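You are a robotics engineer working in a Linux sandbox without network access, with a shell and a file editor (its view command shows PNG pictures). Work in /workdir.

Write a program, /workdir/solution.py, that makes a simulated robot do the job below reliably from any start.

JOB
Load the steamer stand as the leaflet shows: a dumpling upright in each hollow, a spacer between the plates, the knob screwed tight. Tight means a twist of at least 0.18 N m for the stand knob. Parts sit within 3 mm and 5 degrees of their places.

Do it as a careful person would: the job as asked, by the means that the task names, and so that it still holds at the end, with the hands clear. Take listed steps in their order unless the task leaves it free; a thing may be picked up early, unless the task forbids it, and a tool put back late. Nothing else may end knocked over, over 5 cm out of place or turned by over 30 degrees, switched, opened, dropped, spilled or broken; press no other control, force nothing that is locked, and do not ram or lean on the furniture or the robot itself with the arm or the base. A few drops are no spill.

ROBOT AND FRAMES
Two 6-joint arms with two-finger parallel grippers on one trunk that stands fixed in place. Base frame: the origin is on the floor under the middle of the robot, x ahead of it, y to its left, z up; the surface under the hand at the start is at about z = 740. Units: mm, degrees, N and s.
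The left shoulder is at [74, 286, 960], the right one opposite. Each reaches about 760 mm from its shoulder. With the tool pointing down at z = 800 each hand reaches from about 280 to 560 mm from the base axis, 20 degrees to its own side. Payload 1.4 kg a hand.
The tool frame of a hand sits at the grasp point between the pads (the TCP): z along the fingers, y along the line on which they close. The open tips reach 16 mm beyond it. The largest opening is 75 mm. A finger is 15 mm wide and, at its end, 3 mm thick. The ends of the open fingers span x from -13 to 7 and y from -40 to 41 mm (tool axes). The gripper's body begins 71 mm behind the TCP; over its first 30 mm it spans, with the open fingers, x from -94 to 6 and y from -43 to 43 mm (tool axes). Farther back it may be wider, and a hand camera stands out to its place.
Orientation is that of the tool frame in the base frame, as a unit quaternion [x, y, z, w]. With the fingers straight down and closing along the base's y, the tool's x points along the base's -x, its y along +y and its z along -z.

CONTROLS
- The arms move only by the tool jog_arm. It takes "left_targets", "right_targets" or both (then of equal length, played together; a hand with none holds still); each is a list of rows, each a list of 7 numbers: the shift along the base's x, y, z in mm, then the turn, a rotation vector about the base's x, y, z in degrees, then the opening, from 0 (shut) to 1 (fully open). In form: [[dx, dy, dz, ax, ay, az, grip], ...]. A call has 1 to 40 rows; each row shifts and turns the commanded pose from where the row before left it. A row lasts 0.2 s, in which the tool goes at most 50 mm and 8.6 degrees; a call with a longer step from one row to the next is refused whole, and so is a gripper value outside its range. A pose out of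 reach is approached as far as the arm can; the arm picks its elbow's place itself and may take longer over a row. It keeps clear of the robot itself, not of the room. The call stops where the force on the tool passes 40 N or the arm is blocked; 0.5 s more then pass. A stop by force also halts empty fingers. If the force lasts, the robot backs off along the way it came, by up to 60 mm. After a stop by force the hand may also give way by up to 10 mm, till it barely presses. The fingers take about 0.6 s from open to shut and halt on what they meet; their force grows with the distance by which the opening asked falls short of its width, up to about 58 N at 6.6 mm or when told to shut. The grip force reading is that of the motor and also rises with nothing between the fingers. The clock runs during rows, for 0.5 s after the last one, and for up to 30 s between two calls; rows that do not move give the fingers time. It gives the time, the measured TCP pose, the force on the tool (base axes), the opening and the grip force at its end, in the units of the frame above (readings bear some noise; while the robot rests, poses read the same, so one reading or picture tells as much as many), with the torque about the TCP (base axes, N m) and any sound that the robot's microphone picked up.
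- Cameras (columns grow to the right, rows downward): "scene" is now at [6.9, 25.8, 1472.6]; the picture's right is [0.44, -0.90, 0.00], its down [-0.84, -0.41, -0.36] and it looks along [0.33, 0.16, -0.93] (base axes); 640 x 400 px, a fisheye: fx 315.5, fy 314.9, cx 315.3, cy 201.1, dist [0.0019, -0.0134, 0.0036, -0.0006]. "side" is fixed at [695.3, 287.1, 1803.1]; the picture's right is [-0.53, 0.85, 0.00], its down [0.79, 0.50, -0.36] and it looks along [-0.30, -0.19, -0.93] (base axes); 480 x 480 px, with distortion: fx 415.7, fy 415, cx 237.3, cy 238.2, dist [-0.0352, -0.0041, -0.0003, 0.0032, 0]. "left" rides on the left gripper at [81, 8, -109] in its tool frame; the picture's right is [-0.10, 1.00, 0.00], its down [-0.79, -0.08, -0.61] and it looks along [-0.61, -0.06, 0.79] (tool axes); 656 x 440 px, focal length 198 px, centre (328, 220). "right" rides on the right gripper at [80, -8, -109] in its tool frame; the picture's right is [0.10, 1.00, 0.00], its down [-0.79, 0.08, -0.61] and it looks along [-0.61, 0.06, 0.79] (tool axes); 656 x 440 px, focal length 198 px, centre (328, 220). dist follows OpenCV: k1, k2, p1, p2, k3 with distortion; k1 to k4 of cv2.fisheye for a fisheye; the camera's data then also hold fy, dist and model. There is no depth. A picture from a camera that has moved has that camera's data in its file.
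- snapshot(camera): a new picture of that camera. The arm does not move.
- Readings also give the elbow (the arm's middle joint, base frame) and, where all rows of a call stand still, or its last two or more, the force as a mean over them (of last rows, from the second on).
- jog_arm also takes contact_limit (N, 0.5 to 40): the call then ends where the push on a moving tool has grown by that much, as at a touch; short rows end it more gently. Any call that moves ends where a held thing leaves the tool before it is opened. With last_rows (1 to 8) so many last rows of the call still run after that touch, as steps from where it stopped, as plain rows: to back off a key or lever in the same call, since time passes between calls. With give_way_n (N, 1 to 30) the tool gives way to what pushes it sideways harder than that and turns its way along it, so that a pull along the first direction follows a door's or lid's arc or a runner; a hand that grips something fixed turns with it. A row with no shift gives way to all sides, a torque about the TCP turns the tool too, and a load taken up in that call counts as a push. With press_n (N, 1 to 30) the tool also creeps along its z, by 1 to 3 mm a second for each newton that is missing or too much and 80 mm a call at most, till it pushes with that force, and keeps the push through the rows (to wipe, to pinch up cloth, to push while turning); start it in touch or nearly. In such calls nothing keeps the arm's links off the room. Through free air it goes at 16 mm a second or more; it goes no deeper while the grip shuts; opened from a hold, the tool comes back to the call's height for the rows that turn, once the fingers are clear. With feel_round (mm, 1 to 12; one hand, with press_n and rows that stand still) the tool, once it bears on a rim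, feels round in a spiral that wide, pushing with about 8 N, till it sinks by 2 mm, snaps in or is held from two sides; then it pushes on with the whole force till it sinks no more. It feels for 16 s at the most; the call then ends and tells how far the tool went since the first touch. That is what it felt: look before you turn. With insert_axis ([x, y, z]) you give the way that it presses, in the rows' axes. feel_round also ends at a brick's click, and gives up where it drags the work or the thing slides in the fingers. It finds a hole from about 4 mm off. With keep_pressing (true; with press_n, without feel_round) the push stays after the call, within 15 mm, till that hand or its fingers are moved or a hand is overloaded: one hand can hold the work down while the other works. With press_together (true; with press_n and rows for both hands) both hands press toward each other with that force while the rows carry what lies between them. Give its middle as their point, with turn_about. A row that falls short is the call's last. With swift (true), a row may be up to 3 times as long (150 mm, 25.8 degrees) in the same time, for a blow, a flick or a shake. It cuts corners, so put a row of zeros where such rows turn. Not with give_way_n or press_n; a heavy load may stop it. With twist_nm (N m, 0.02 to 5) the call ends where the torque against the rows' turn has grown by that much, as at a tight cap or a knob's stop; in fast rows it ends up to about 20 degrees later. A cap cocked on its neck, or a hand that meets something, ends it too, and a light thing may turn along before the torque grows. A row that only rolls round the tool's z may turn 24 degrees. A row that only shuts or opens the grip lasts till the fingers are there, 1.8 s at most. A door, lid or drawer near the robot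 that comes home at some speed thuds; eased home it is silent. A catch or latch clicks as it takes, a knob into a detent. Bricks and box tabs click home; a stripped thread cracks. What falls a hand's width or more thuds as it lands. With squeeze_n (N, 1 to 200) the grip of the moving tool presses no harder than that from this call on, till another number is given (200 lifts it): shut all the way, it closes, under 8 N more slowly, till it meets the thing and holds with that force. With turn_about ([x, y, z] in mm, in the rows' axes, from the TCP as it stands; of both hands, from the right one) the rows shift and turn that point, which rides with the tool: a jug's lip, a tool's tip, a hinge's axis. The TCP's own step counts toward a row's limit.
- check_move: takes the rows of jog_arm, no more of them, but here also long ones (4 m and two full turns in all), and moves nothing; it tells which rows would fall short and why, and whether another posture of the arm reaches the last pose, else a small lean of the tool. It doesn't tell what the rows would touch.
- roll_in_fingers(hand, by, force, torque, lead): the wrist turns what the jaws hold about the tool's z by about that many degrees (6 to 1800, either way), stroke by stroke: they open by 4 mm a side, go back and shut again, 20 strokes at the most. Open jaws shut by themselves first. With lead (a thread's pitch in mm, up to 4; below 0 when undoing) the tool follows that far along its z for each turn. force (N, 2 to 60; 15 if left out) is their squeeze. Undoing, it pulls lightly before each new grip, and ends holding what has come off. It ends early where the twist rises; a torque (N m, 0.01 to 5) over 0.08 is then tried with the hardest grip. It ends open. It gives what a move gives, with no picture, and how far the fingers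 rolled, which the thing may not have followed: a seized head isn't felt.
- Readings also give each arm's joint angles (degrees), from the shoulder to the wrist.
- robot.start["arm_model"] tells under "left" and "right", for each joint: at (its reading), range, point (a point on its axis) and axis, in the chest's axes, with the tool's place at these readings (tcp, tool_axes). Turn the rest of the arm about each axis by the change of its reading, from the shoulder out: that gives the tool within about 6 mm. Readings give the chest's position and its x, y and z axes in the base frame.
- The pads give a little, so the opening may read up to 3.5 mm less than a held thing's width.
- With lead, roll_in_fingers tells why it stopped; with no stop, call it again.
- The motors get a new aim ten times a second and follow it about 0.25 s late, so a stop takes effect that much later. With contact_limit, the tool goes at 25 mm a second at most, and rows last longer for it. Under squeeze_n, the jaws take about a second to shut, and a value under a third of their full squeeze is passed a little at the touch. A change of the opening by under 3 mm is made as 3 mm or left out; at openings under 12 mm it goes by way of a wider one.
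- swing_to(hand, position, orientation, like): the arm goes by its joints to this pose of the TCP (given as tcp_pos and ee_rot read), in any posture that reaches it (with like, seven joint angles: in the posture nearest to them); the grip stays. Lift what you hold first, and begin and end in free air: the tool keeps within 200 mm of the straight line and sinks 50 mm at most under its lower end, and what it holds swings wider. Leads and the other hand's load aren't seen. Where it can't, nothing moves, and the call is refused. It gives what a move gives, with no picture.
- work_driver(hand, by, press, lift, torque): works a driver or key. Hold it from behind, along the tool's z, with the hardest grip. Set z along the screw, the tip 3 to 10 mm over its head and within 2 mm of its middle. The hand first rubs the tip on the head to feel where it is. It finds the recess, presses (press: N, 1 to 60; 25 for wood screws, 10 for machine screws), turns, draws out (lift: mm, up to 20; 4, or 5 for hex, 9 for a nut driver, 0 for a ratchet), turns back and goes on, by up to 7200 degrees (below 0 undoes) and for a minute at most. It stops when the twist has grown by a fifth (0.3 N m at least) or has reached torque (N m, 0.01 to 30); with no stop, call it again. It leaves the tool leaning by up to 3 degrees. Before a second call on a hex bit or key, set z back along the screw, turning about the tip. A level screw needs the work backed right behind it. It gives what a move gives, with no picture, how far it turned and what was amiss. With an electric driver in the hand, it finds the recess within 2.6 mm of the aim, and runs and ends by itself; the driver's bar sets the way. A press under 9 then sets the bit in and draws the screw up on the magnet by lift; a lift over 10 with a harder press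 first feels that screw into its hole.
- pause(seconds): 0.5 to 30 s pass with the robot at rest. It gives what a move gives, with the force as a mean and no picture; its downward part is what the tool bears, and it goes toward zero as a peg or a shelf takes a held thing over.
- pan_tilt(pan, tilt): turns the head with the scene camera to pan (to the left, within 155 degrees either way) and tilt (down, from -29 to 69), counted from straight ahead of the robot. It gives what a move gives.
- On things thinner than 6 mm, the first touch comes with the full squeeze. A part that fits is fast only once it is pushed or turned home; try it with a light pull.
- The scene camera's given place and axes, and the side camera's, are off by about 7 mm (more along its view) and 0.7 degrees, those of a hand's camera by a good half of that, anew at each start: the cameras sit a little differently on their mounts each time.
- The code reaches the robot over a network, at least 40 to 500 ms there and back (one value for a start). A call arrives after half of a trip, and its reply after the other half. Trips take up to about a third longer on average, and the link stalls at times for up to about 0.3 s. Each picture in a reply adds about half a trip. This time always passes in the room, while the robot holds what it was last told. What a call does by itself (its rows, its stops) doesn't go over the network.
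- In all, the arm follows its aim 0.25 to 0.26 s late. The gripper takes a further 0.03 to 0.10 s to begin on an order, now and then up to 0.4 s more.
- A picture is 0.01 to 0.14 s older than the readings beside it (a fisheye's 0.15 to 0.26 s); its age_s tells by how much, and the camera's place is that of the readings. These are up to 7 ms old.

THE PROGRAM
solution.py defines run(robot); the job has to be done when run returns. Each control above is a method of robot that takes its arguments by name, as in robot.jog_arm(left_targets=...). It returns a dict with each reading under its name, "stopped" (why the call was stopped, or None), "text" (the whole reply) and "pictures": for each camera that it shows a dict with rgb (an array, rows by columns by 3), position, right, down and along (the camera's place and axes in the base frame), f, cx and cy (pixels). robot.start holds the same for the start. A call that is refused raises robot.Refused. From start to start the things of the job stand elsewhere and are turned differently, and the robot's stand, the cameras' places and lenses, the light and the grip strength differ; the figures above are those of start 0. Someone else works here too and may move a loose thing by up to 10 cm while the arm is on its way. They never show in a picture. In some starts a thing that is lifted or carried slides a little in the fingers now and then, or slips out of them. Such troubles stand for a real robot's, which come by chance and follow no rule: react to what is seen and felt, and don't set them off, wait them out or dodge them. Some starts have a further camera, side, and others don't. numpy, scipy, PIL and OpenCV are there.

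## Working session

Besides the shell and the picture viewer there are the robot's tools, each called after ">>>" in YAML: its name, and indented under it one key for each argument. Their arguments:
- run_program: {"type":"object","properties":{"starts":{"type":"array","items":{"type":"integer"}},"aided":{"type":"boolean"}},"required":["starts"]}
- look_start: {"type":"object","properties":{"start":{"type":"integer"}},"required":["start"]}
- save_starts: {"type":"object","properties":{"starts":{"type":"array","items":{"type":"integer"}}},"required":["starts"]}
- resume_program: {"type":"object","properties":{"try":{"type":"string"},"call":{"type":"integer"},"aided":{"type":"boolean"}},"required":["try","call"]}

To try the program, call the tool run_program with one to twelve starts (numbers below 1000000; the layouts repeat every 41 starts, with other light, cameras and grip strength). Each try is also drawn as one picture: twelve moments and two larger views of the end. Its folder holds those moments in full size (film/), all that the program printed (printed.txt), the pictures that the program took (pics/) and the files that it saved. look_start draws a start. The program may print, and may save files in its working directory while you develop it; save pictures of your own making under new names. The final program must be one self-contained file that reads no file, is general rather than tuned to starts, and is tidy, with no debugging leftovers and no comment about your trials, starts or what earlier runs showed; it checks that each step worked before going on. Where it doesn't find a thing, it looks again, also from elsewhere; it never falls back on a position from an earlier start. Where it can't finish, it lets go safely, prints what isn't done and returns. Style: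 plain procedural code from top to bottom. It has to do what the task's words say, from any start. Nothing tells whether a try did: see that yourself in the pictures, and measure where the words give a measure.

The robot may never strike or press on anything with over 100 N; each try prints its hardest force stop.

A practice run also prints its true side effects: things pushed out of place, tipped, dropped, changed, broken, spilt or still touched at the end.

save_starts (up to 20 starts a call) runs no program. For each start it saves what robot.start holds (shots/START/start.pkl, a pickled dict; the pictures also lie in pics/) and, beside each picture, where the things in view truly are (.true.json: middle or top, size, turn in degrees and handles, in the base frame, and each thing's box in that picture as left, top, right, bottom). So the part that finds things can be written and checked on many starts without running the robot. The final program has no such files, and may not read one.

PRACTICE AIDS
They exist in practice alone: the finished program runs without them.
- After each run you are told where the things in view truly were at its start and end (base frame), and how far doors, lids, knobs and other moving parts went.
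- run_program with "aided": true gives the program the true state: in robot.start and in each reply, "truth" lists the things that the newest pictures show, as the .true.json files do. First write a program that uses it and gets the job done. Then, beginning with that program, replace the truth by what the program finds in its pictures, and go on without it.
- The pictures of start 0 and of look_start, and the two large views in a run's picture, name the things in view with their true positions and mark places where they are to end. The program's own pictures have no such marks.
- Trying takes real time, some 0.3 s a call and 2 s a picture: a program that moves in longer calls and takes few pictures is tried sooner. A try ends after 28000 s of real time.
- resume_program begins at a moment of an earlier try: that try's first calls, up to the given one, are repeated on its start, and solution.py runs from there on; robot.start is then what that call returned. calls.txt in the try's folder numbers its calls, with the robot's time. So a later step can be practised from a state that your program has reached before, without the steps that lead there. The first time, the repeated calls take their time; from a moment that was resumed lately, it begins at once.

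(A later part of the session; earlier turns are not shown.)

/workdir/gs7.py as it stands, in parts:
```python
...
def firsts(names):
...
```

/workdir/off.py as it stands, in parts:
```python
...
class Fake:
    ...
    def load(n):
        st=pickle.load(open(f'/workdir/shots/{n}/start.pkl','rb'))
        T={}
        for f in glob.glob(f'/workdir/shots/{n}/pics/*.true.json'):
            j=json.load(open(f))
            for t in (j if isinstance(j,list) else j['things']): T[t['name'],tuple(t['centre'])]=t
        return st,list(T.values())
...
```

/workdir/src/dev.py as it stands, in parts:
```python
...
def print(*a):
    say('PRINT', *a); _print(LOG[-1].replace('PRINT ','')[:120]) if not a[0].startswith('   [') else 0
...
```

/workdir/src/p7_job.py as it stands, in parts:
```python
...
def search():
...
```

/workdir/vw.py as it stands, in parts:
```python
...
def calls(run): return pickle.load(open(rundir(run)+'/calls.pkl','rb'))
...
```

>>> run_program:
  starts: [3,5,6,7,11,12,13,16]
  aided: true

```text
start 3: the program ran to its end; ended at 1997 s after 1110 calls; force stops 0; side effects: none; picture: runs/050_start3/film.png
truly, at the start (base frame, mm): steamer stand middle [573.0, 194.0, 824.0], turned 125.0 degrees; steamer plate middle [396.0, 395.0, 754.0], turned -82.0 degrees; rice dumpling middle [378.0, 15.0, 764.0], turned -93.0 degrees; rice dumpling middle [374.0, -53.0, 764.0], turned -56.0 degrees; rice dumpling middle [370.0, -121.0, 764.0], turned -19.0 degrees; rice dumpling middle [366.0, -189.0, 764.0], turned 18.0 degrees; brass spacer middle [663.0, 62.0, 752.0], turned -121.0 degrees; steamer plate middle [412.0, 651.0, 754.0], turned -64.0 degrees; rice dumpling middle [445.0, 11.0, 764.0], turned -56.0 degrees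; rice dumpling middle [442.0, -57.0, 764.0], turned -19.0 degrees; rice dumpling middle [438.0, -125.0, 764.0], turned 18.0 degrees; rice dumpling middle [434.0, -192.0, 764.0], turned 55.0 degrees; brass spacer middle [587.0, 32.0, 752.0], turned -102.0 degrees; steamer plate middle [580.0, 448.0, 754.0], turned -52.0 degrees; rice dumpling middle [513.0, 7.0, 764.0], turned -19.0 degrees; rice dumpling middle [509.0, -61.0, 764.0], turned 18.0 degrees
truly, at the end (base frame, mm): steamer stand middle [573.0, 194.0, 824.0], turned 125.0 degrees; steamer plate middle [396.0, 395.0, 754.0], turned -82.0 degrees; rice dumpling middle [371.0, 19.0, 764.0], turned -95.0 degrees; rice dumpling middle [372.0, -48.0, 764.0], turned -56.0 degrees; rice dumpling middle [367.0, -122.0, 764.0], turned -19.0 degrees; rice dumpling middle [362.0, -184.0, 764.0], turned 20.0 degrees; brass spacer middle [663.0, 62.0, 752.0], turned -121.0 degrees; steamer plate middle [412.0, 651.0, 754.0], turned -64.0 degrees; rice dumpling middle [441.0, 12.0, 764.0], turned -56.0 degrees; rice dumpling middle [442.0, -52.0, 764.0], turned -22.0 degrees; rice dumpling middle [438.0, -124.0, 764.0], turned 20.0 degrees; rice dumpling middle [435.0, -192.0, 764.0], turned 53.0 degrees; brass spacer middle [587.0, 32.0, 752.0], turned -102.0 degrees; steamer plate middle [580.0, 448.0, 754.0], turned -52.0 degrees; rice dumpling middle [505.0, 0.0, 764.0], turned -25.0 degrees; rice dumpling middle [509.0, -62.0, 764.0], turned 13.0 degrees
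real 1358 cpu 41

start 5: the program ran to its end; ended at 2060 s after 1051 calls; force stops 0; side effects: steam dumpling broken; steam dumpling broken; picture: runs/050_start5/film.png
truly, at the start (base frame, mm): steamer stand middle [493.0, 194.0, 824.0], turned -150.0 degrees; steamer plate middle [348.0, 396.0, 754.0], turned -93.0 degrees; rice dumpling middle [310.0, 48.0, 764.0], turned -92.0 degrees; rice dumpling middle [308.0, -20.0, 764.0], turned -55.0 degrees; rice dumpling middle [307.0, -88.0, 764.0], turned -18.0 degrees; rice dumpling middle [305.0, -156.0, 764.0], turned 19.0 degrees; brass spacer middle [629.0, 80.0, 752.0], turned 24.0 degrees; steamer plate middle [355.0, 610.0, 754.0], turned -67.0 degrees; rice dumpling middle [378.0, 46.0, 764.0], turned -55.0 degrees; rice dumpling middle [376.0, -22.0, 764.0], turned -18.0 degrees; rice dumpling middle [375.0, -90.0, 764.0], turned 19.0 degrees; rice dumpling middle [373.0, -158.0, 764.0], turned 56.0 degrees; brass spacer middle [556.0, 50.0, 752.0], turned 97.0 degrees; steamer plate middle [518.0, 515.0, 754.0], turned -50.0 degrees; rice dumpling middle [446.0, 44.0, 764.0], turned -18.0 degrees; rice dumpling middle [444.0, -24.0, 764.0], turned 19.0 degrees
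truly, at the end (base frame, mm): steamer stand middle [493.0, 194.0, 824.0], turned -150.0 degrees; steamer plate middle [348.0, 396.0, 754.0], turned -93.0 degrees; rice dumpling middle [309.0, 45.0, 764.0], turned -91.0 degrees; rice dumpling middle [306.0, -21.0, 764.0], turned -54.0 degrees; rice dumpling middle [305.0, -89.0, 764.0], turned -17.0 degrees; rice dumpling middle [297.0, -158.0, 764.0], turned 18.0 degrees; brass spacer middle [629.0, 80.0, 752.0], turned 24.0 degrees; steamer plate middle [355.0, 610.0, 754.0], turned -67.0 degrees; rice dumpling middle [376.0, 48.0, 764.0], turned -59.0 degrees; rice dumpling middle [373.0, -21.0, 764.0], turned -19.0 degrees; rice dumpling middle [379.0, -90.0, 764.0], turned 32.0 degrees; rice dumpling middle [368.0, -160.0, 764.0], turned 55.0 degrees; brass spacer middle [556.0, 50.0, 752.0], turned 97.0 degrees; steamer plate middle [518.0, 515.0, 754.0], turned -50.0 degrees; rice dumpling middle [442.0, 50.0, 764.0], turned -20.0 degrees; rice dumpling middle [443.0, -26.0, 764.0], turned 18.0 degrees
real 1344 cpu 42

start 6: the program ran to its end; ended at 1577 s after 891 calls; force stops 0; side effects: steam dumpling broken; steam dumpling broken; picture: runs/050_start6/film.png
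truly, at the start (base frame, mm): steamer stand middle [483.0, 22.0, 824.0], turned 177.0 degrees; steamer plate middle [364.0, 232.0, 754.0], turned -111.0 degrees; rice dumpling middle [312.0, -134.0, 764.0], turned -95.0 degrees; rice dumpling middle [306.0, -202.0, 764.0], turned -58.0 degrees; rice dumpling middle [301.0, -270.0, 764.0], turned -21.0 degrees; rice dumpling middle [296.0, -338.0, 764.0], turned 16.0 degrees; brass spacer middle [611.0, -66.0, 752.0], turned 125.0 degrees; steamer plate middle [346.0, 465.0, 754.0], turned -70.0 degrees; rice dumpling middle [380.0, -140.0, 764.0], turned -58.0 degrees; rice dumpling middle [374.0, -207.0, 764.0], turned -21.0 degrees; rice dumpling middle [369.0, -275.0, 764.0], turned 16.0 degrees; rice dumpling middle [364.0, -343.0, 764.0], turned 53.0 degrees; brass spacer middle [588.0, -145.0, 752.0], turned -53.0 degrees; steamer plate middle [518.0, 365.0, 754.0], turned -50.0 degrees; rice dumpling middle [447.0, -145.0, 764.0], turned -21.0 degrees; rice dumpling middle [442.0, -213.0, 764.0], turned 16.0 degrees
truly, at the end (base frame, mm): steamer stand middle [483.0, 22.0, 824.0], turned 177.0 degrees; steamer plate middle [364.0, 232.0, 754.0], turned -111.0 degrees; rice dumpling middle [306.0, -131.0, 764.0], turned -99.0 degrees; rice dumpling middle [303.0, -198.0, 764.0], turned -58.0 degrees; rice dumpling middle [301.0, -270.0, 764.0], turned -20.0 degrees; rice dumpling middle [293.0, -339.0, 764.0], turned 17.0 degrees; brass spacer middle [611.0, -66.0, 752.0], turned 125.0 degrees; steamer plate middle [346.0, 465.0, 754.0], turned -70.0 degrees; rice dumpling middle [375.0, -135.0, 764.0], turned -56.0 degrees; rice dumpling middle [369.0, -206.0, 764.0], turned -21.0 degrees; rice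 dumpling middle [367.0, -277.0, 764.0], turned 16.0 degrees; rice dumpling middle [362.0, -343.0, 764.0], turned 55.0 degrees; brass spacer middle [588.0, -145.0, 752.0], turned -53.0 degrees; steamer plate middle [518.0, 365.0, 754.0], turned -50.0 degrees; rice dumpling middle [447.0, -142.0, 764.0], turned -16.0 degrees; rice dumpling middle [441.0, -212.0, 764.0], turned 17.0 degrees
real 1048 cpu 34

start 7: the program ran to its end; ended at 1710 s after 1041 calls; force stops 0; side effects: steam dumpling broken; picture: runs/050_start7/film.png
truly, at the start (base frame, mm): steamer stand middle [486.0, 96.0, 824.0], turned -76.0 degrees; steamer plate middle [383.0, 283.0, 754.0], turned -83.0 degrees; rice dumpling middle [305.0, -74.0, 764.0], turned -93.0 degrees; rice dumpling middle [301.0, -142.0, 764.0], turned -56.0 degrees; rice dumpling middle [298.0, -210.0, 764.0], turned -19.0 degrees; rice dumpling middle [294.0, -278.0, 764.0], turned 18.0 degrees; brass spacer middle [608.0, 63.0, 752.0], turned -111.0 degrees; steamer plate middle [393.0, 538.0, 754.0], turned -87.0 degrees; rice dumpling middle [373.0, -78.0, 764.0], turned -56.0 degrees; rice dumpling middle [369.0, -146.0, 764.0], turned -19.0 degrees; rice dumpling middle [366.0, -214.0, 764.0], turned 18.0 degrees; rice dumpling middle [362.0, -282.0, 764.0], turned 55.0 degrees; brass spacer middle [618.0, -61.0, 752.0], turned -89.0 degrees; steamer plate middle [518.0, 415.0, 754.0], turned -50.0 degrees; rice dumpling middle [441.0, -82.0, 764.0], turned -19.0 degrees; rice dumpling middle [437.0, -149.0, 764.0], turned 18.0 degrees
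truly, at the end (base frame, mm): steamer stand middle [486.0, 96.0, 824.0], turned -76.0 degrees; steamer plate middle [383.0, 283.0, 754.0], turned -83.0 degrees; rice dumpling middle [302.0, -77.0, 764.0], turned -90.0 degrees; rice dumpling middle [299.0, -142.0, 764.0], turned -55.0 degrees; rice dumpling middle [292.0, -208.0, 764.0], turned -21.0 degrees; rice dumpling middle [288.0, -277.0, 764.0], turned 17.0 degrees; brass spacer middle [608.0, 63.0, 752.0], turned -111.0 degrees; steamer plate middle [393.0, 538.0, 754.0], turned -87.0 degrees; rice dumpling middle [373.0, -78.0, 764.0], turned -56.0 degrees; rice dumpling middle [367.0, -139.0, 764.0], turned -19.0 degrees; rice dumpling middle [363.0, -211.0, 764.0], turned 15.0 degrees; rice dumpling middle [357.0, -276.0, 764.0], turned 50.0 degrees; brass spacer middle [618.0, -61.0, 752.0], turned -89.0 degrees; steamer plate middle [518.0, 415.0, 754.0], turned -50.0 degrees; rice dumpling middle [441.0, -81.0, 764.0], turned -19.0 degrees; rice dumpling middle [436.0, -147.0, 764.0], turned 17.0 degrees
real 1148 cpu 37

start 11: the program ran to its end; ended at 1635 s after 946 calls; force stops 0; side effects: steam dumpling broken; steam dumpling broken; steam dumpling broken; picture: runs/050_start11/film.png
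truly, at the start (base frame, mm): steamer stand middle [538.0, 66.0, 824.0], turned -116.0 degrees; steamer plate middle [335.0, 180.0, 754.0], turned -93.0 degrees; rice dumpling middle [301.0, -147.0, 764.0], turned -91.0 degrees; rice dumpling middle [300.0, -215.0, 764.0], turned -54.0 degrees; rice dumpling middle [299.0, -283.0, 764.0], turned -17.0 degrees; rice dumpling middle [298.0, -351.0, 764.0], turned 20.0 degrees; brass spacer middle [518.0, -176.0, 752.0], turned -62.0 degrees; steamer plate middle [421.0, 477.0, 754.0], turned -76.0 degrees; rice dumpling middle [369.0, -148.0, 764.0], turned -54.0 degrees; rice dumpling middle [368.0, -216.0, 764.0], turned -17.0 degrees; rice dumpling middle [367.0, -284.0, 764.0], turned 20.0 degrees; rice dumpling middle [366.0, -352.0, 764.0], turned 57.0 degrees; brass spacer middle [582.0, -135.0, 752.0], turned 122.0 degrees; steamer plate middle [518.0, 315.0, 754.0], turned -50.0 degrees; rice dumpling middle [437.0, -149.0, 764.0], turned -17.0 degrees; rice dumpling middle [436.0, -217.0, 764.0], turned 20.0 degrees
truly, at the end (base frame, mm): steamer stand middle [538.0, 66.0, 824.0], turned -116.0 degrees; steamer plate middle [335.0, 180.0, 754.0], turned -93.0 degrees; rice dumpling middle [293.0, -151.0, 764.0], turned -90.0 degrees; rice dumpling middle [323.0, -219.0, 757.0], turned -120.0 degrees; rice dumpling middle [314.0, -283.0, 757.0], turned -171.0 degrees; rice dumpling middle [293.0, -348.0, 764.0], turned 26.0 degrees; brass spacer middle [518.0, -176.0, 752.0], turned -62.0 degrees; steamer plate middle [421.0, 477.0, 754.0], turned -76.0 degrees; rice dumpling middle [365.0, -145.0, 764.0], turned -51.0 degrees; rice dumpling middle [364.0, -215.0, 764.0], turned -16.0 degrees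; rice dumpling middle [370.0, -283.0, 764.0], turned 20.0 degrees; rice dumpling middle [355.0, -352.0, 764.0], turned 50.0 degrees; brass spacer middle [582.0, -135.0, 752.0], turned 122.0 degrees; steamer plate middle [518.0, 315.0, 754.0], turned -50.0 degrees; rice dumpling middle [436.0, -146.0, 764.0], turned -21.0 degrees; rice dumpling middle [407.0, -223.0, 764.0], turned 3.0 degrees
real 1073 cpu 34

start 12: the program ran to its end; ended at 1915 s after 1028 calls; force stops 0; side effects: steam dumpling broken; steam dumpling broken; picture: runs/050_start12/film.png
truly, at the start (base frame, mm): steamer stand middle [487.0, 166.0, 824.0], turned -63.0 degrees; steamer plate middle [346.0, 365.0, 754.0], turned -90.0 degrees; rice dumpling middle [321.0, -25.0, 764.0], turned -95.0 degrees; rice dumpling middle [316.0, -93.0, 764.0], turned -58.0 degrees; rice dumpling middle [310.0, -161.0, 764.0], turned -21.0 degrees; rice dumpling middle [305.0, -229.0, 764.0], turned 16.0 degrees; brass spacer middle [634.0, 38.0, 752.0], turned -92.0 degrees; steamer plate middle [399.0, 606.0, 754.0], turned -65.0 degrees; rice dumpling middle [389.0, -31.0, 764.0], turned -58.0 degrees; rice dumpling middle [384.0, -99.0, 764.0], turned -21.0 degrees; rice dumpling middle [378.0, -166.0, 764.0], turned 16.0 degrees; rice dumpling middle [373.0, -234.0, 764.0], turned 53.0 degrees; brass spacer middle [563.0, -22.0, 752.0], turned -85.0 degrees; steamer plate middle [558.0, 405.0, 754.0], turned -52.0 degrees; rice dumpling middle [457.0, -36.0, 764.0], turned -21.0 degrees; rice dumpling middle [451.0, -104.0, 764.0], turned 16.0 degrees
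truly, at the end (base frame, mm): steamer stand middle [487.0, 166.0, 824.0], turned -63.0 degrees; steamer plate middle [346.0, 365.0, 754.0], turned -90.0 degrees; rice dumpling middle [317.0, -23.0, 764.0], turned -100.0 degrees; rice dumpling middle [311.0, -91.0, 764.0], turned -57.0 degrees; rice dumpling middle [307.0, -161.0, 764.0], turned -17.0 degrees; rice dumpling middle [295.0, -226.0, 764.0], turned 14.0 degrees; brass spacer middle [634.0, 38.0, 752.0], turned -92.0 degrees; steamer plate middle [399.0, 606.0, 754.0], turned -65.0 degrees; rice dumpling middle [416.0, -62.0, 764.0], turned -55.0 degrees; rice dumpling middle [383.0, -94.0, 764.0], turned -22.0 degrees; rice dumpling middle [375.0, -163.0, 764.0], turned 14.0 degrees; rice dumpling middle [363.0, -233.0, 764.0], turned 59.0 degrees; brass spacer middle [563.0, -22.0, 752.0], turned -85.0 degrees; steamer plate middle [558.0, 405.0, 754.0], turned -52.0 degrees; rice dumpling middle [455.0, -28.0, 764.0], turned -23.0 degrees; rice dumpling middle [450.0, -105.0, 764.0], turned 12.0 degrees
real 1292 cpu 37

start 13: the program ran to its end; ended at 1737 s after 1066 calls; force stops 0; side effects: steam dumpling broken; steam dumpling broken; picture: runs/050_start13/film.png
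truly, at the start (base frame, mm): steamer stand middle [578.0, 107.0, 824.0], turned -16.0 degrees; steamer plate middle [384.0, 249.0, 754.0], turned -90.0 degrees; rice dumpling middle [329.0, -93.0, 764.0], turned -88.0 degrees; rice dumpling middle [332.0, -161.0, 764.0], turned -51.0 degrees; rice dumpling middle [335.0, -229.0, 764.0], turned -14.0 degrees; rice dumpling middle [337.0, -297.0, 764.0], turned 23.0 degrees; brass spacer middle [610.0, -41.0, 752.0], turned -137.0 degrees; steamer plate middle [401.0, 468.0, 754.0], turned -71.0 degrees; rice dumpling middle [397.0, -91.0, 764.0], turned -51.0 degrees; rice dumpling middle [400.0, -158.0, 764.0], turned -14.0 degrees; rice dumpling middle [403.0, -226.0, 764.0], turned 23.0 degrees; rice dumpling middle [405.0, -294.0, 764.0], turned 60.0 degrees; brass spacer middle [595.0, -144.0, 752.0], turned -116.0 degrees; steamer plate middle [568.0, 365.0, 754.0], turned -50.0 degrees; rice dumpling middle [465.0, -88.0, 764.0], turned -14.0 degrees; rice dumpling middle [468.0, -156.0, 764.0], turned 23.0 degrees
truly, at the end (base frame, mm): steamer stand middle [578.0, 107.0, 824.0], turned -16.0 degrees; steamer plate middle [384.0, 249.0, 754.0], turned -90.0 degrees; rice dumpling middle [326.0, -92.0, 764.0], turned -88.0 degrees; rice dumpling middle [328.0, -159.0, 764.0], turned -48.0 degrees; rice dumpling middle [325.0, -226.0, 764.0], turned -17.0 degrees; rice dumpling middle [333.0, -292.0, 764.0], turned 27.0 degrees; brass spacer middle [610.0, -41.0, 752.0], turned -137.0 degrees; steamer plate middle [401.0, 468.0, 754.0], turned -71.0 degrees; rice dumpling middle [394.0, -88.0, 764.0], turned -55.0 degrees; rice dumpling middle [396.0, -150.0, 764.0], turned -12.0 degrees; rice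 dumpling middle [401.0, -223.0, 764.0], turned 21.0 degrees; rice dumpling middle [402.0, -293.0, 764.0], turned 60.0 degrees; brass spacer middle [595.0, -144.0, 752.0], turned -116.0 degrees; steamer plate middle [568.0, 365.0, 754.0], turned -50.0 degrees; rice dumpling middle [463.0, -85.0, 764.0], turned -15.0 degrees; rice dumpling middle [468.0, -151.0, 764.0], turned 20.0 degrees
real 1189 cpu 36

start 16: the program ran to its end; ended at 1710 s after 917 calls; force stops 0; side effects: steam dumpling broken; steam dumpling broken; picture: runs/050_start16/film.png
truly, at the start (base frame, mm): steamer stand middle [528.0, 138.0, 824.0], turned -106.0 degrees; steamer plate middle [396.0, 315.0, 754.0], turned -90.0 degrees; rice dumpling middle [342.0, -45.0, 764.0], turned -89.0 degrees; rice dumpling middle [343.0, -113.0, 764.0], turned -52.0 degrees; rice dumpling middle [344.0, -181.0, 764.0], turned -15.0 degrees; rice dumpling middle [344.0, -249.0, 764.0], turned 22.0 degrees; brass spacer middle [659.0, -41.0, 752.0], turned -108.0 degrees; steamer plate middle [438.0, 572.0, 754.0], turned -52.0 degrees; rice dumpling middle [410.0, -45.0, 764.0], turned -52.0 degrees; rice dumpling middle [411.0, -113.0, 764.0], turned -15.0 degrees; rice dumpling middle [412.0, -181.0, 764.0], turned 22.0 degrees; rice dumpling middle [412.0, -249.0, 764.0], turned 59.0 degrees; brass spacer middle [572.0, -119.0, 752.0], turned -66.0 degrees; steamer plate middle [587.0, 385.0, 754.0], turned -50.0 degrees; rice dumpling middle [478.0, -44.0, 764.0], turned -15.0 degrees; rice dumpling middle [479.0, -112.0, 764.0], turned 22.0 degrees
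truly, at the end (base frame, mm): steamer stand middle [528.0, 138.0, 824.0], turned -106.0 degrees; steamer plate middle [396.0, 315.0, 754.0], turned -90.0 degrees; rice dumpling middle [335.0, -41.0, 764.0], turned -89.0 degrees; rice dumpling middle [364.0, -92.0, 764.0], turned -52.0 degrees; rice dumpling middle [341.0, -180.0, 764.0], turned -16.0 degrees; rice dumpling middle [336.0, -246.0, 764.0], turned 17.0 degrees; brass spacer middle [659.0, -41.0, 752.0], turned -108.0 degrees; steamer plate middle [438.0, 572.0, 754.0], turned -52.0 degrees; rice dumpling middle [403.0, -44.0, 764.0], turned -56.0 degrees; rice dumpling middle [412.0, -113.0, 764.0], turned -17.0 degrees; rice dumpling middle [404.0, -183.0, 764.0], turned 20.0 degrees; rice dumpling middle [411.0, -249.0, 764.0], turned 60.0 degrees; brass spacer middle [572.0, -119.0, 752.0], turned -66.0 degrees; steamer plate middle [587.0, 385.0, 754.0], turned -50.0 degrees; rice dumpling middle [475.0, -40.0, 764.0], turned -18.0 degrees; rice dumpling middle [479.0, -114.0, 764.0], turned 24.0 degrees
real 1146 cpu 37
```

```bash
cd /workdir && python3 gs7.py 050 2>&1 | cut -c1-400; cat > gs8.py <<'E'
import sys,glob,re,numpy as np
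A=[]
for run in sorted(glob.glob(f'/workdir/runs/{sys.argv[1]}_*')):
    for l in open(run+'/log.txt'):
        m=re.search(r'\] G (\S+) (\w) (\S+) \[.*?\] (\d+) (.*)',l)
        if not m: continue
        G=[(float(a),float(b)) for a,b in re.findall(r'(?:^| )(\d+\.\d)/(\d+\.\d)',m[5])]
        A+=[(float(m[1]),float(m[3]),*g) for g in G]
        odd=[(i,g) for i,g in enumerate(G) if g[0]<29 or g[0]+g[1]<33.6]
        if odd or 'TROUBLE' in l: print(run.split('start')[-1],m[1],m[2],m[3],len(G),odd[:4],re.findall('TROUBLE.*',l))
A=np.array(A)
for w0 in np.unique(A[:,0]):
    B=A[A[:,0]==w0]; print(w0,len(B),np.histogram(B[:,2],[0,27,28,29,30,31,32,33,34,35,36,37,60])[0])
E
python3 gs8.py 050 2>&1 | cut -c1-200
```

```text
050 (1, 5) 2160 bad 20 w0 [46.4 48.6 50.3] dt [2.3 2.6 3. ] w [29.2 31.  33.8 35.7] 50.4>28.0/2.7,3.3s 48.3>26.9/2.8,3.4s 50.2>26.9/15.8,3.3s 49.8>28.4/0.7,2.9s 48.4>27.4/10.1,3.1s 48.6>28.2/3.0,3.2s 46.9>29.6/2.8,3.1s
11 50 r 0 29 [(28, (28.0, 2.7))] []
11 47 r 0 30 [(27, (29.8, 3.6))] []
11 50 r 24 30 [(29, (28.8, 6.2))] []
11 48.5 r 24 30 [(17, (33.0, 0.5)), (23, (33.2, 0.2))] []
12 48.5 r 0 29 [(28, (26.9, 2.8))] []
12 50 r 24 27 [(26, (26.9, 15.8))] []
12 50 r 24 0 [] ['TROUBLE the dumpling is not where it was']
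13 50 r 0 30 [(2, (29.4, 3.5)), (16, (31.6, 1.6)), (23, (29.6, 3.8))] []
13 48.5 r 0 30 [(7, (30.6, 2.8)), (14, (31.8, 1.6)), (25, (31.8, 1.7)), (27, (31.6, 1.7))] []
13 50 r 0 23 [(22, (28.4, 0.7))] []
13 48.5 r 24 14 [(12, (28.6, 11.6)), (13, (27.4, 10.1))] []
16 48.5 r 0 21 [(7, (31.6, 1.7)), (19, (31.6, 1.6)), (20, (28.2, 3.0))] []
16 47 r 0 10 [(9, (29.6, 2.8))] []
16 50 r 0 8 [(7, (27.2, 18.8))] []
16 48.5 r 24 11 [(9, (28.6, 12.9)), (10, (29.2, 3.0))] []
3 47 r 0 17 [(15, (31.7, 1.6)), (16, (31.9, 0.4))] []
5 48.5 r 0 19 [(18, (28.9, 2.0))] []
5 50 r 24 13 [(11, (28.1, 12.2)), (12, (26.6, 3.5))] []
5 48.5 l 24 25 [(24, (29.6, 2.9))] []
6 50 r 0 9 [(7, (28.1, 15.9)), (8, (30.4, 1.9))] []
6 48.5 r 0 6 [(5, (28.1, 0.8))] []
6 48.5 r 0 25 [(23, (27.7, 19.3)), (24, (28.1, 1.2))] []
6 48.5 r 24 30 [(24, (30.0, 3.0))] []
6 48.5 r 24 14 [(13, (31.4, 0.9))] []
6 47 r 24 21 [(9, (29.7, 3.6)), (11, (30.4, 3.0)), (19, (29.7, 3.1)), (20, (30.4, 2.0))] []
7 48.5 r 24 20 [(19, (27.7, 1.2))] []
7 47 r 24 7 [(6, (20.8, 4.0))] []
47.0 685 [  1   0   0  14  21  36  68 150 328  60   7   0]
48.5 712 [  1   3   6   3  22 124 161 105  74 173  40   0]
50.0 763 [  2   1   5   5  12  35  90 281 265  65   2   0]
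```

```bash
cd /workdir && cat runs/050_start*/log.txt | grep -c "\] C "; for s in 3 5 6 7 11 12 13 16; do grep "\] C " runs/050_start$s/log.txt | grep -E "LOST|STOP|dz-[2-9]|dz-1[0-9]" | sed "s/^/$s /" | cut -c1-190; done
```

```text
350
3 [758 1366s] C r 24 31.7/2.8 | 31.7/2.4 dz-50.9 t0 LOST
3 [781 1404s] C r 24 33.4/2.4 | 33.4/2.8 dz-51.1 t0 LOST
5 [533 1041s] C r 0 32.9/2.2 | 30.3/0.1STOP dz-52.4 t0 LOST
5 [556 1083s] C r 0 29.2/4.7 | 29.2/3.9 dz-51.5 t0 LOST
5 [673 1311s] C l 24 36.3/0.8 | 36.3/0.5STOP dz0.6 t0 | 36.3/0.8 dz-0.2 t0 | 36.3/0.6 dz0.0 t1 | 36.3/1.2 dz-0.4 t1 
5 [727 1419s] C r 24 34.4/0.5 | 34.4/0.7 dz-51.3 t0 LOST
6 [741 1321s] C r 24 34.6/1.3 | 34.6/1.2 dz-51.7 t0 LOST
6 [764 1360s] C r 24 34.0/1.1 | 34.0/0.7 dz-51.9 t0 LOST
7 [808 1333s] C r 24 35.3/1.0 | 35.3/0.9 dz-51.0 t0 LOST
7 [831 1368s] C r 24 34.6/1.5 | 34.6/1.3 dz-51.7 t0 LOST
11 [145 284s] C r 0 35.0/1.2 | 35.0/1.0 dz-1.5 t0 | 35.2/0.1STOP dz-66.2 t128 LOST
11 [232 428s] C r 0 35.2/1.0 | 35.2/0.9 dz-0.8 t0 | 35.2/0.7 dz-0.6 t0 | 35.2/0.8 dz-0.2 t1 | 35.4/0.6STOP dz-2.3 t0 
11 [294 530s] C r 0 34.4/1.1 | 34.4/0.6 dz-0.9 t0 | 33.8/0.1STOP dz-66.9 t130 LOST
11 [415 738s] C r 0 35.6/0.6 | 35.4/0.0STOP dz-52.1 t0 LOST
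11 [479 845s] C r 0 32.2/3.5 | 32.2/3.5 dz-3.1 t0 | 32.2/3.6 dz-2.5 t1 | 32.2/3.3 dz-2.5 t1 | 32.2/3.2 dz-1.8 t0 
11 [730 1274s] C r 24 32.4/1.6 | 32.4/0.1STOP dz-45.4 t0 LOST
11 [753 1314s] C r 24 34.2/0.5 | 34.2/0.7 dz-51.5 t0 LOST
11 [776 1354s] C r 24 33.8/0.8 | 33.8/0.5 dz-52.2 t0 LOST
11 [838 1458s] C r 24 35.8/0.5 | 35.8/0.9 dz-1.0 t0 | 35.8/0.1STOP dz-60.9 t0 LOST
12 [786 1477s] C r 24 31.7/2.4 | 31.7/2.1 dz-51.2 t0 LOST
12 [809 1518s] C r 24 31.7/3.4 | 31.7/3.1 dz-51.3 t0 LOST
13 [829 1364s] C r 24 35.2/1.4 | 35.2/1.6 dz-51.7 t0 LOST
13 [852 1400s] C r 24 34.9/1.5 | 34.9/1.5 dz-51.6 t0 LOST
16 [510 970s] C r 0 35.4/0.5 | 35.4/1.1 dz-0.1 t1 | 35.4/1.0STOP dz-0.3 t0 | 35.4/0.8 dz-0.2 t1 | 35.4/0.5 dz-0.5 t1 
16 [639 1206s] C r 24 35.4/0.5 | 35.4/0.7 dz-52.1 t0 LOST
16 [772 1449s] C r 24 35.4/0.6 | 35.4/1.3 dz-51.4 t0 LOST
```

```bash
cd /workdir && cat > gs9.py <<'E'
from gs7 import *
def seq(run,n,h,k0=1,k1=4):
    C=pickle.load(open('/workdir/runs/'+run+'/calls.pkl','rb')); out=[]
    for i in range(n-k0,n+k1):
        k,kw,r=C[i]
        if k!='jog_arm' or h+'_targets' not in kw: out.append(k); continue
        R=np.array(kw[h+'_targets']); t0=C[i-1][2].get('time',np.nan)
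        out.append('[%s%s%s %.1fs %.1f/%.1f%s]'%(','.join('%.0f'%(x*75) for x in R[:,6][[0,-1]]),'x%d'%len(R)+'m'*int(abs(R[:,:6]).max()>0),' sq%g'%kw['squeeze_n'] if 'squeeze_n' in kw else '',r['time']-t0,r[h+'_width'],r[h+'_finger_force'],'!'*bool(r['stopped'])))
    return ' '.join(out)
if __name__=='__main__':
    G=[g for g in firsts(['026']) if g['rows']==2]
    for g in G[:3]+G[100:103]: print(seq(g['run'],g['n'],g['h']))
    print()
    G=list(firsts(['041','036','035','034','040']))
    for a,b in zip(G,G[1:]):
        if a['w']<29.5 and a['w']>15 or (b['w']+b['f']<32.5 and b['w']>15 and a['w']+a['f']>33 and np.linalg.norm(a['P']-b['P'])<15): print(a['run'],seq(a['run'],a['n'],a['h'],0,4))
E
python3 gs9.py 2>&1 | cut -c1-220 | head -50
```

```text
[50,50x5m 1.6s 49.9/0.1] [0,0x2m sq2 0.9s 37.0/0.0] [0,0x1 0.8s 30.8/4.9] [0,0x1 0.8s 30.6/3.3] pause
[50,50x5m 1.5s 49.7/0.1] [0,0x2m 1.1s 36.8/0.2] [0,0x1 0.8s 30.6/3.3] [0,0x1 0.8s 30.6/3.2] pause
[50,50x4m 1.4s 50.6/0.1] [0,0x2m 1.3s 35.0/3.1] [0,0x1 0.8s 31.1/2.7] [0,0x1 0.8s 31.1/3.2] pause
[50,50x3m 1.2s 49.8/0.1] [0,0x2m 1.0s 36.6/0.1] [0,0x1 1.3s 30.0/8.1] [0,0x1 0.8s 29.4/6.0] [0,0x1 0.7s 29.4/5.2]
[50,50x3m 1.2s 50.5/0.1] [0,0x2m 1.0s 38.6/0.1] [0,0x1 0.8s 32.0/2.5] [0,0x1 0.8s 32.0/2.9] pause
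[50,50x3m 1.2s 50.2/0.1] [0,0x2m 0.9s 37.0/0.0] [0,0x1 0.9s 31.4/6.0] [0,0x1 0.8s 30.7/3.0] [0,0x1 0.8s 30.7/3.2]

034_start18 [0,0x1 sq3 3.0s 29.2/6.4] [29,29x1 1.2s 29.2/6.4] snapshot [29,29x8m nans 29.2/5.5]
034_start18 [0,0x1 2.9s 29.2/5.9] [29,29x1 1.1s 29.2/5.5] snapshot [29,29x8m nans 29.2/6.2]
035_start20 [0,0x1 2.9s 29.4/5.9] [29,29x1 1.0s 29.4/5.6] snapshot [29,29x8m nans 29.4/5.7]
036_start19 [0,0x1 2.1s 26.9/12.4] [26,26x1 0.8s 25.4/3.9] snapshot [26,26x7m nans 25.4/3.4]
036_start19 [0,0x1 2.6s 28.1/13.0] [28,28x1 0.8s 26.5/8.5] snapshot [28,28x8m nans 26.5/8.9]
040_start55 [0,0x1 1.7s 32.9/2.0] [31,31x1 0.8s 31.4/0.0!] snapshot [31,31x1m nans 31.4/0.0]
040_start55 [0,0x1 2.1s 27.2/1.2] [0,0x1 0.8s 24.2/5.7] [24,24x1 0.7s 24.2/6.4] snapshot
040_start55 [0,0x1 2.7s 25.3/9.5] [25,25x1 0.7s 24.5/5.2] snapshot [25,25x8m nans 24.5/5.5]
040_start55 [0,0x1 1.9s 27.2/2.3] [27,27x1 0.7s 27.2/1.7] snapshot [27,27x8m nans 27.2/1.8]
040_start55 [0,0x1 2.2s 25.4/5.6] [25,25x1 0.7s 25.2/3.9] snapshot [25,25x8m nans 25.2/4.6]
040_start55 [0,0x1 2.7s 25.0/8.0] [25,25x1 0.7s 24.6/6.0] snapshot [25,25x8m nans 24.6/6.1]
040_start55 [0,0x1 3.1s 24.6/14.6] [24,24x1 0.8s 24.7/5.1] snapshot [24,24x8m nans 24.7/5.6]
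040_start55 [0,0x1 2.7s 25.1/8.8] [25,25x1 0.8s 24.7/6.9] snapshot [25,25x8m nans 24.7/6.3]
040_start55 [0,0x1 2.1s 28.2/1.5] [0,0x1 1.2s 24.7/6.9] [24,24x1 0.8s 24.7/6.5] snapshot
040_start55 [0,0x1 1.9s 28.4/7.4] [28,28x1 0.8s 27.4/2.6] snapshot [28,28x7m nans 27.4/2.9]
040_start55 [0,0x1 2.7s 25.6/8.4] [25,25x1 0.8s 25.1/6.3] snapshot [25,25x8m nans 25.1/6.1]
040_start58 [0,0x1 3.0s 27.0/17.5] [27,27x1 0.8s 25.5/9.7] snapshot [27,27x8m nans 25.5/9.3]
040_start63 [0,0x1 sq3 2.6s 29.1/5.4] [29,29x1 0.8s 29.1/6.4] snapshot [29,29x7m nans 29.1/5.6]
041_start19 [0,0x1 1.9s 31.6/10.3] [30,30x1 1.2s 30.4/0.0] [50,50x1 1.0s 50.3/0.1] [50,50x3m 1.2s 50.3/0.1]
041_start19 [0,0x1 2.3s 25.7/2.3] [25,25x1 0.8s 25.7/2.2] [50,50x1 0.9s 49.9/0.0] [50,50x8m 2.2s 49.9/0.0]
041_start19 [0,0x1 2.1s 26.9/12.9] [26,26x1 0.8s 25.4/4.7] [50,50x1 0.9s 50.3/0.1] [50,50x8m 2.2s 50.3/0.0]
041_start22 [0,0x1 2.2s 31.5/2.2] [30,30x1 1.4s 30.0/0.0] [50,50x1 1.2s 50.2/0.1] [50,50x3m 1.3s 50.2/0.1]
041_start22 [0,0x1 2.4s 25.5/6.9] [25,25x1 1.0s 25.1/4.5] [50,50x1 1.1s 50.2/0.0] [50,50x8m 2.4s 50.2/0.0]
041_start55 [0,0x1 2.6s 29.4/5.7] [29,29x1 0.8s 29.5/5.4] [50,50x1 0.9s 50.5/0.1] [50,50x3m 1.2s 50.5/0.0]
041_start58 [0,0x1 2.2s 27.0/12.0] [27,27x1 0.7s 25.5/4.6] [50,50x1 1.0s 49.8/0.1] [50,50x8m 2.2s 49.8/0.0]
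041_start58 [0,0x1 1.8s 31.5/5.2] [30,30x1 0.7s 31.5/4.0] [30,30x4m 2.1s 30.8/17.7] [30,30x6m 1.6s 29.6/0.0!]
041_start58 [0,0x1 2.2s 25.5/2.6] [25,25x1 0.8s 25.5/2.9] [50,50x1 0.9s 49.4/0.1] [50,50x8m 2.2s 49.4/0.1]
041_start58 [0,0x1 2.2s 25.5/8.3] [25,25x1 0.8s 25.1/6.1] [50,50x1 0.9s 50.2/0.0] [50,50x8m 2.3s 50.2/0.1]
041_start60 [0,0x1 2.1s 29.0/8.1] [29,29x1 0.9s 28.6/6.4] [50,50x1 1.1s 49.5/0.0] [50,50x8m 2.3s 49.5/0.0]
041_start60 [0,0x1 2.4s 28.6/7.5] [28,28x1 1.0s 28.4/6.9] [50,50x1 1.1s 50.4/0.0] [50,50x1m 0.9s 50.4/0.0]
041_start60 [0,0x1 2.1s 29.3/7.3] [29,29x1 0.9s 28.8/5.6] [50,50x1 1.1s 49.9/0.2] [50,50x3m 1.3s 49.9/0.1]
041_start60 [0,0x1 1.9s 30.1/3.3] [29,29x1 0.9s 30.1/3.4] [50,50x1 1.1s 50.2/0.1] [50,50x1m 0.9s 50.2/0.1]
041_start60 [0,0x1 2.1s 29.3/7.4] [29,29x1 0.9s 28.8/5.8] [50,50x1 1.1s 49.7/0.0] [50,50x8m 2.4s 49.7/0.0]
041_start60 [0,0x1 2.2s 29.3/10.2] [29,29x1 0.8s 28.6/6.2] [50,50x1 1.2s 50.6/0.1] [50,50x1m 1.1s 50.6/0.0]
041_start60 [0,0x1 2.1s 29.0/8.5] [29,29x1 0.9s 28.6/5.6] [50,50x1 1.1s 49.5/0.1] [50,50x1m 0.9s 49.5/0.1]
041_start60 [0,0x1 2.1s 28.8/6.9] [28,28x1 0.9s 28.6/6.3] [28,28x4m 1.5s 28.6/6.1] [28,28x6m 1.9s 28.6/6.2]
041_start60 [0,0x1 2.1s 29.0/8.8] [29,29x1 0.9s 28.6/6.3] [50,50x1 1.1s 50.6/0.0] [50,50x3m 1.3s 50.6/0.1]
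041_start63 [0,0x1 sq4 1.9s 32.2/11.8] [31,31x1 0.7s 30.7/4.4] [50,50x1 1.1s 49.7/0.0] [50,50x1m 0.8s 49.7/0.0]
041_start63 [0,0x1 2.5s 26.3/0.4] [0,0x1 1.4s 24.6/5.7] [24,24x1 1.3s 24.1/0.6] [50,50x1 1.0s 50.1/0.0]
041_start63 [0,0x1 3.0s 27.8/7.8] [27,27x1 0.8s 27.6/7.6] [50,50x1 1.0s 49.6/0.0] [50,50x1m 0.8s 49.6/0.1]
```

```bash
cd /workdir && cat > gs10.py <<'E'
from gs9 import *
import collections
for run in sorted(glob.glob('/workdir/runs/'+sys.argv[1]+'*'))[:int(sys.argv[2])]:
    C=pickle.load(open(run+'/calls.pkl','rb')); ask={'left':75,'right':75}; k=0
    for n,(kk,kw,r) in enumerate(C):
        if kk!='jog_arm' or r=='refused': continue
        h='left' if 'left_targets' in kw else 'right'; a=kw[h+'_targets'][-1][6]*75
        if 0<a<37 and ask[h]>45:
            k+=1
            s=seq(run.split('/')[-1],n,h,0,3)
            if k<4 or r[h+'_width']<29.5 or r[h+'_width']+r[h+'_finger_force']<33.3 or r[h+'_finger_force']>6: print(run[-7:],k,s)
        ask[h]=a
    print(k)
E
python3 gs10.py 027 3 2>&1 | cut -c1-170 | head -50
```

```text
start24 1 [32,32x5 sq4 2.0s 30.8/3.5!] [32,32x2 1.0s 30.8/3.3] [32,32x1m 0.8s 30.8/3.3]
start24 2 [32,32x5 2.1s 31.1/3.8!] [32,32x2 0.9s 31.1/4.0] [32,32x1m 0.8s 31.1/4.5]
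start24 3 [32,32x5 2.0s 31.7/3.0!] [32,32x2 1.0s 32.0/2.6] [32,32x1m 0.8s 32.0/3.3]
start24 29 [32,32x5 2.8s 30.6/0.8] [32,32x2 0.9s 30.8/0.9] [32,32x1m 0.8s 30.8/0.7]
start24 30 [32,32x5 2.6s 30.8/0.2] [32,32x2 0.9s 30.8/0.1] [32,32x1m 0.8s 30.8/0.1]
start24 31 [32,32x5 2.6s 30.8/0.4] [32,32x2 1.0s 30.8/0.7] [32,32x1m 0.8s 30.8/0.3]
start24 32 [32,32x5 2.4s 32.0/0.0] [32,32x2 1.0s 32.0/0.1] [32,32x1m 0.8s 32.0/0.0]
start24 41 [31,31x5 2.6s 30.8/0.7] [31,31x2 1.0s 30.8/0.3] [31,31x1m 0.8s 30.8/0.8]
start24 42 [31,31x5 2.6s 31.7/0.1] [31,31x2 1.0s 31.7/0.0] [31,31x1m 0.8s 31.7/0.1]
start24 43 [31,31x5 2.6s 30.8/0.3] [31,31x2 1.0s 30.8/0.7] [31,31x1m 0.8s 30.8/0.5]
start24 44 [31,31x5 2.6s 30.8/0.4] [31,31x2 1.0s 30.8/0.1] [31,31x1m 0.7s 30.8/0.6]
start24 45 [31,31x5 2.6s 31.1/0.1] [31,31x2 1.0s 31.1/0.6] [31,31x1m 0.8s 31.1/0.4]
start24 46 [31,31x5 2.6s 31.1/0.1] [31,31x2 1.0s 31.1/0.4] [31,31x1m 0.8s 31.1/0.1]
start24 47 [31,31x5 2.5s 32.2/0.0] [31,31x2 1.0s 32.2/0.0] [31,31x1m 0.8s 32.2/0.0]
start24 48 [31,31x5 2.5s 31.3/0.0] [31,31x2 1.0s 31.3/0.1] [31,31x1m 0.8s 31.3/0.0]
start24 83 [32,32x5 2.1s 32.2/0.2!] [32,32x2 0.9s 32.2/0.0] [32,32x1m 0.8s 32.2/0.0]
start24 84 [32,32x5 2.4s 32.4/0.1] [32,32x2 1.0s 32.4/0.0] [32,32x1m 0.8s 32.4/0.0]
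start24 85 [32,32x5 2.6s 31.5/0.2] [32,32x2 1.0s 31.5/0.1] [32,32x1m 0.7s 31.5/0.3]
start24 86 [32,32x5 2.6s 30.6/1.0] [32,32x2 1.0s 30.6/0.9] [32,32x1m 0.8s 30.6/0.6]
start24 87 [32,32x5 3.0s 30.6/0.7] [32,32x2 0.9s 30.6/0.2] [32,32x1m 0.8s 30.6/0.7]
start24 88 [32,32x5 2.6s 30.8/0.1] [32,32x2 1.0s 30.8/0.4] [32,32x1m 0.7s 30.8/0.5]
start24 89 [32,32x5 2.6s 30.8/0.0] [32,32x2 1.0s 30.8/0.1] [32,32x1m 0.8s 30.8/0.5]
start24 90 [32,32x5 2.6s 31.1/0.4] [32,32x2 1.0s 31.1/0.5] [32,32x1m 0.8s 31.1/1.2]
start24 91 [32,32x5 2.6s 31.1/0.1] [32,32x2 0.9s 31.1/0.1] [32,32x1m 0.8s 31.1/0.2]
start24 92 [32,32x5 2.6s 31.1/0.2] [32,32x2 1.0s 31.1/0.6] [32,32x1m 0.7s 31.1/0.2]
start24 93 [32,32x5 2.4s 32.2/0.1] [32,32x2 1.0s 32.2/0.0] [32,32x1m 0.8s 32.2/0.0]
start24 94 [32,32x5 2.6s 32.2/0.1] [32,32x2 1.0s 32.2/0.1] [32,32x1m 0.8s 32.2/0.0]
start24 95 [32,32x5 2.6s 31.5/0.3] [32,32x2 1.0s 31.5/0.7] [32,32x1m 0.8s 31.5/0.3]
start24 96 [32,32x5 2.6s 31.5/0.7] [32,32x2 0.9s 31.5/0.1] [32,32x1m 0.8s 31.5/0.7]
start24 119 [32,32x5 2.2s 32.9/16.9!] [32,32x2 1.0s 32.4/2.4] [32,32x1m 0.7s 32.4/1.9]
start24 122 [32,32x5 2.4s 32.0/0.0] [32,32x2 0.9s 32.0/0.1] [32,32x1m 0.8s 32.0/0.0]
start24 130 [32,32x5 2.1s 29.4/4.9!] [32,32x1 1.4s 32.2/1.6] [32,32x2 0.6s 32.2/1.6!]
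start24 141 [32,32x5 2.6s 31.5/0.9] [32,32x2 1.0s 31.5/0.9] [32,32x1m 0.8s 31.5/0.5]
start24 142 [32,32x5 2.6s 30.6/0.7] [32,32x2 1.0s 30.6/0.9] [32,32x1m 0.8s 30.6/0.8]
start24 143 [32,32x5 2.6s 30.8/0.7] [32,32x2 1.0s 30.8/1.0] [32,32x1m 0.7s 30.8/0.7]
start24 144 [32,32x5 2.6s 30.8/0.9] [32,32x2 1.0s 30.8/0.4] [32,32x1m 0.8s 30.8/0.7]
start24 145 [32,32x5 2.5s 32.0/0.2] [32,32x2 1.0s 32.0/0.5] [32,32x1m 0.8s 32.0/0.5]
start24 146 [32,32x5 2.6s 31.1/0.7] [32,32x2 0.9s 31.1/0.8] [32,32x1m 0.8s 31.1/0.4]
start24 160 [31,31x5 2.3s 29.4/5.2!] [31,31x1 0.8s 29.7/5.2] [31,31x2 1.0s 29.7/5.3]
start24 165 [32,32x5 2.4s 32.9/8.4!] [32,32x2 1.0s 32.4/2.5] [32,32x1m 0.8s 32.4/2.7]
start24 166 [32,32x5 2.4s 32.7/15.7!] [32,32x2 1.0s 32.4/0.2] [32,32x1m 0.8s 32.4/0.8]
start24 167 [32,32x5 2.6s 31.5/0.3] [32,32x2 1.0s 31.5/1.0] [32,32x1m 0.8s 31.5/0.5]
start24 168 [32,32x5 2.6s 30.6/0.5] [32,32x2 1.0s 30.6/0.8] [32,32x1m 0.7s 30.6/1.3]
start24 169 [32,32x5 2.4s 31.7/0.7] [32,32x2 1.0s 31.7/0.6] [32,32x1m 0.7s 31.7/0.6]
start24 170 [32,32x5 2.4s 32.0/0.7] [32,32x2 1.0s 32.0/0.5] [32,32x1m 0.8s 32.0/0.1]
start24 171 [32,32x5 2.6s 31.1/1.1] [32,32x2 1.0s 31.1/1.1] [32,32x1m 0.8s 31.1/0.2]
start24 172 [32,32x5 1.9s 32.2/0.9!] [32,32x2 1.0s 32.2/1.1] [32,32x1m 0.8s 32.2/0.2]
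start24 173 [32,32x5 2.7s 31.3/0.5] [32,32x2 1.0s 31.3/0.6] [32,32x1m 0.8s 31.3/0.7]
start24 174 [32,32x5 2.4s 32.2/0.4] [32,32x2 1.0s 32.2/0.3] [32,32x1m 0.7s 32.2/0.6]
start24 175 [32,32x5 2.6s 31.5/0.7] [32,32x2 1.0s 31.5/0.7] [32,32x1m 0.8s 31.5/0.1]
```

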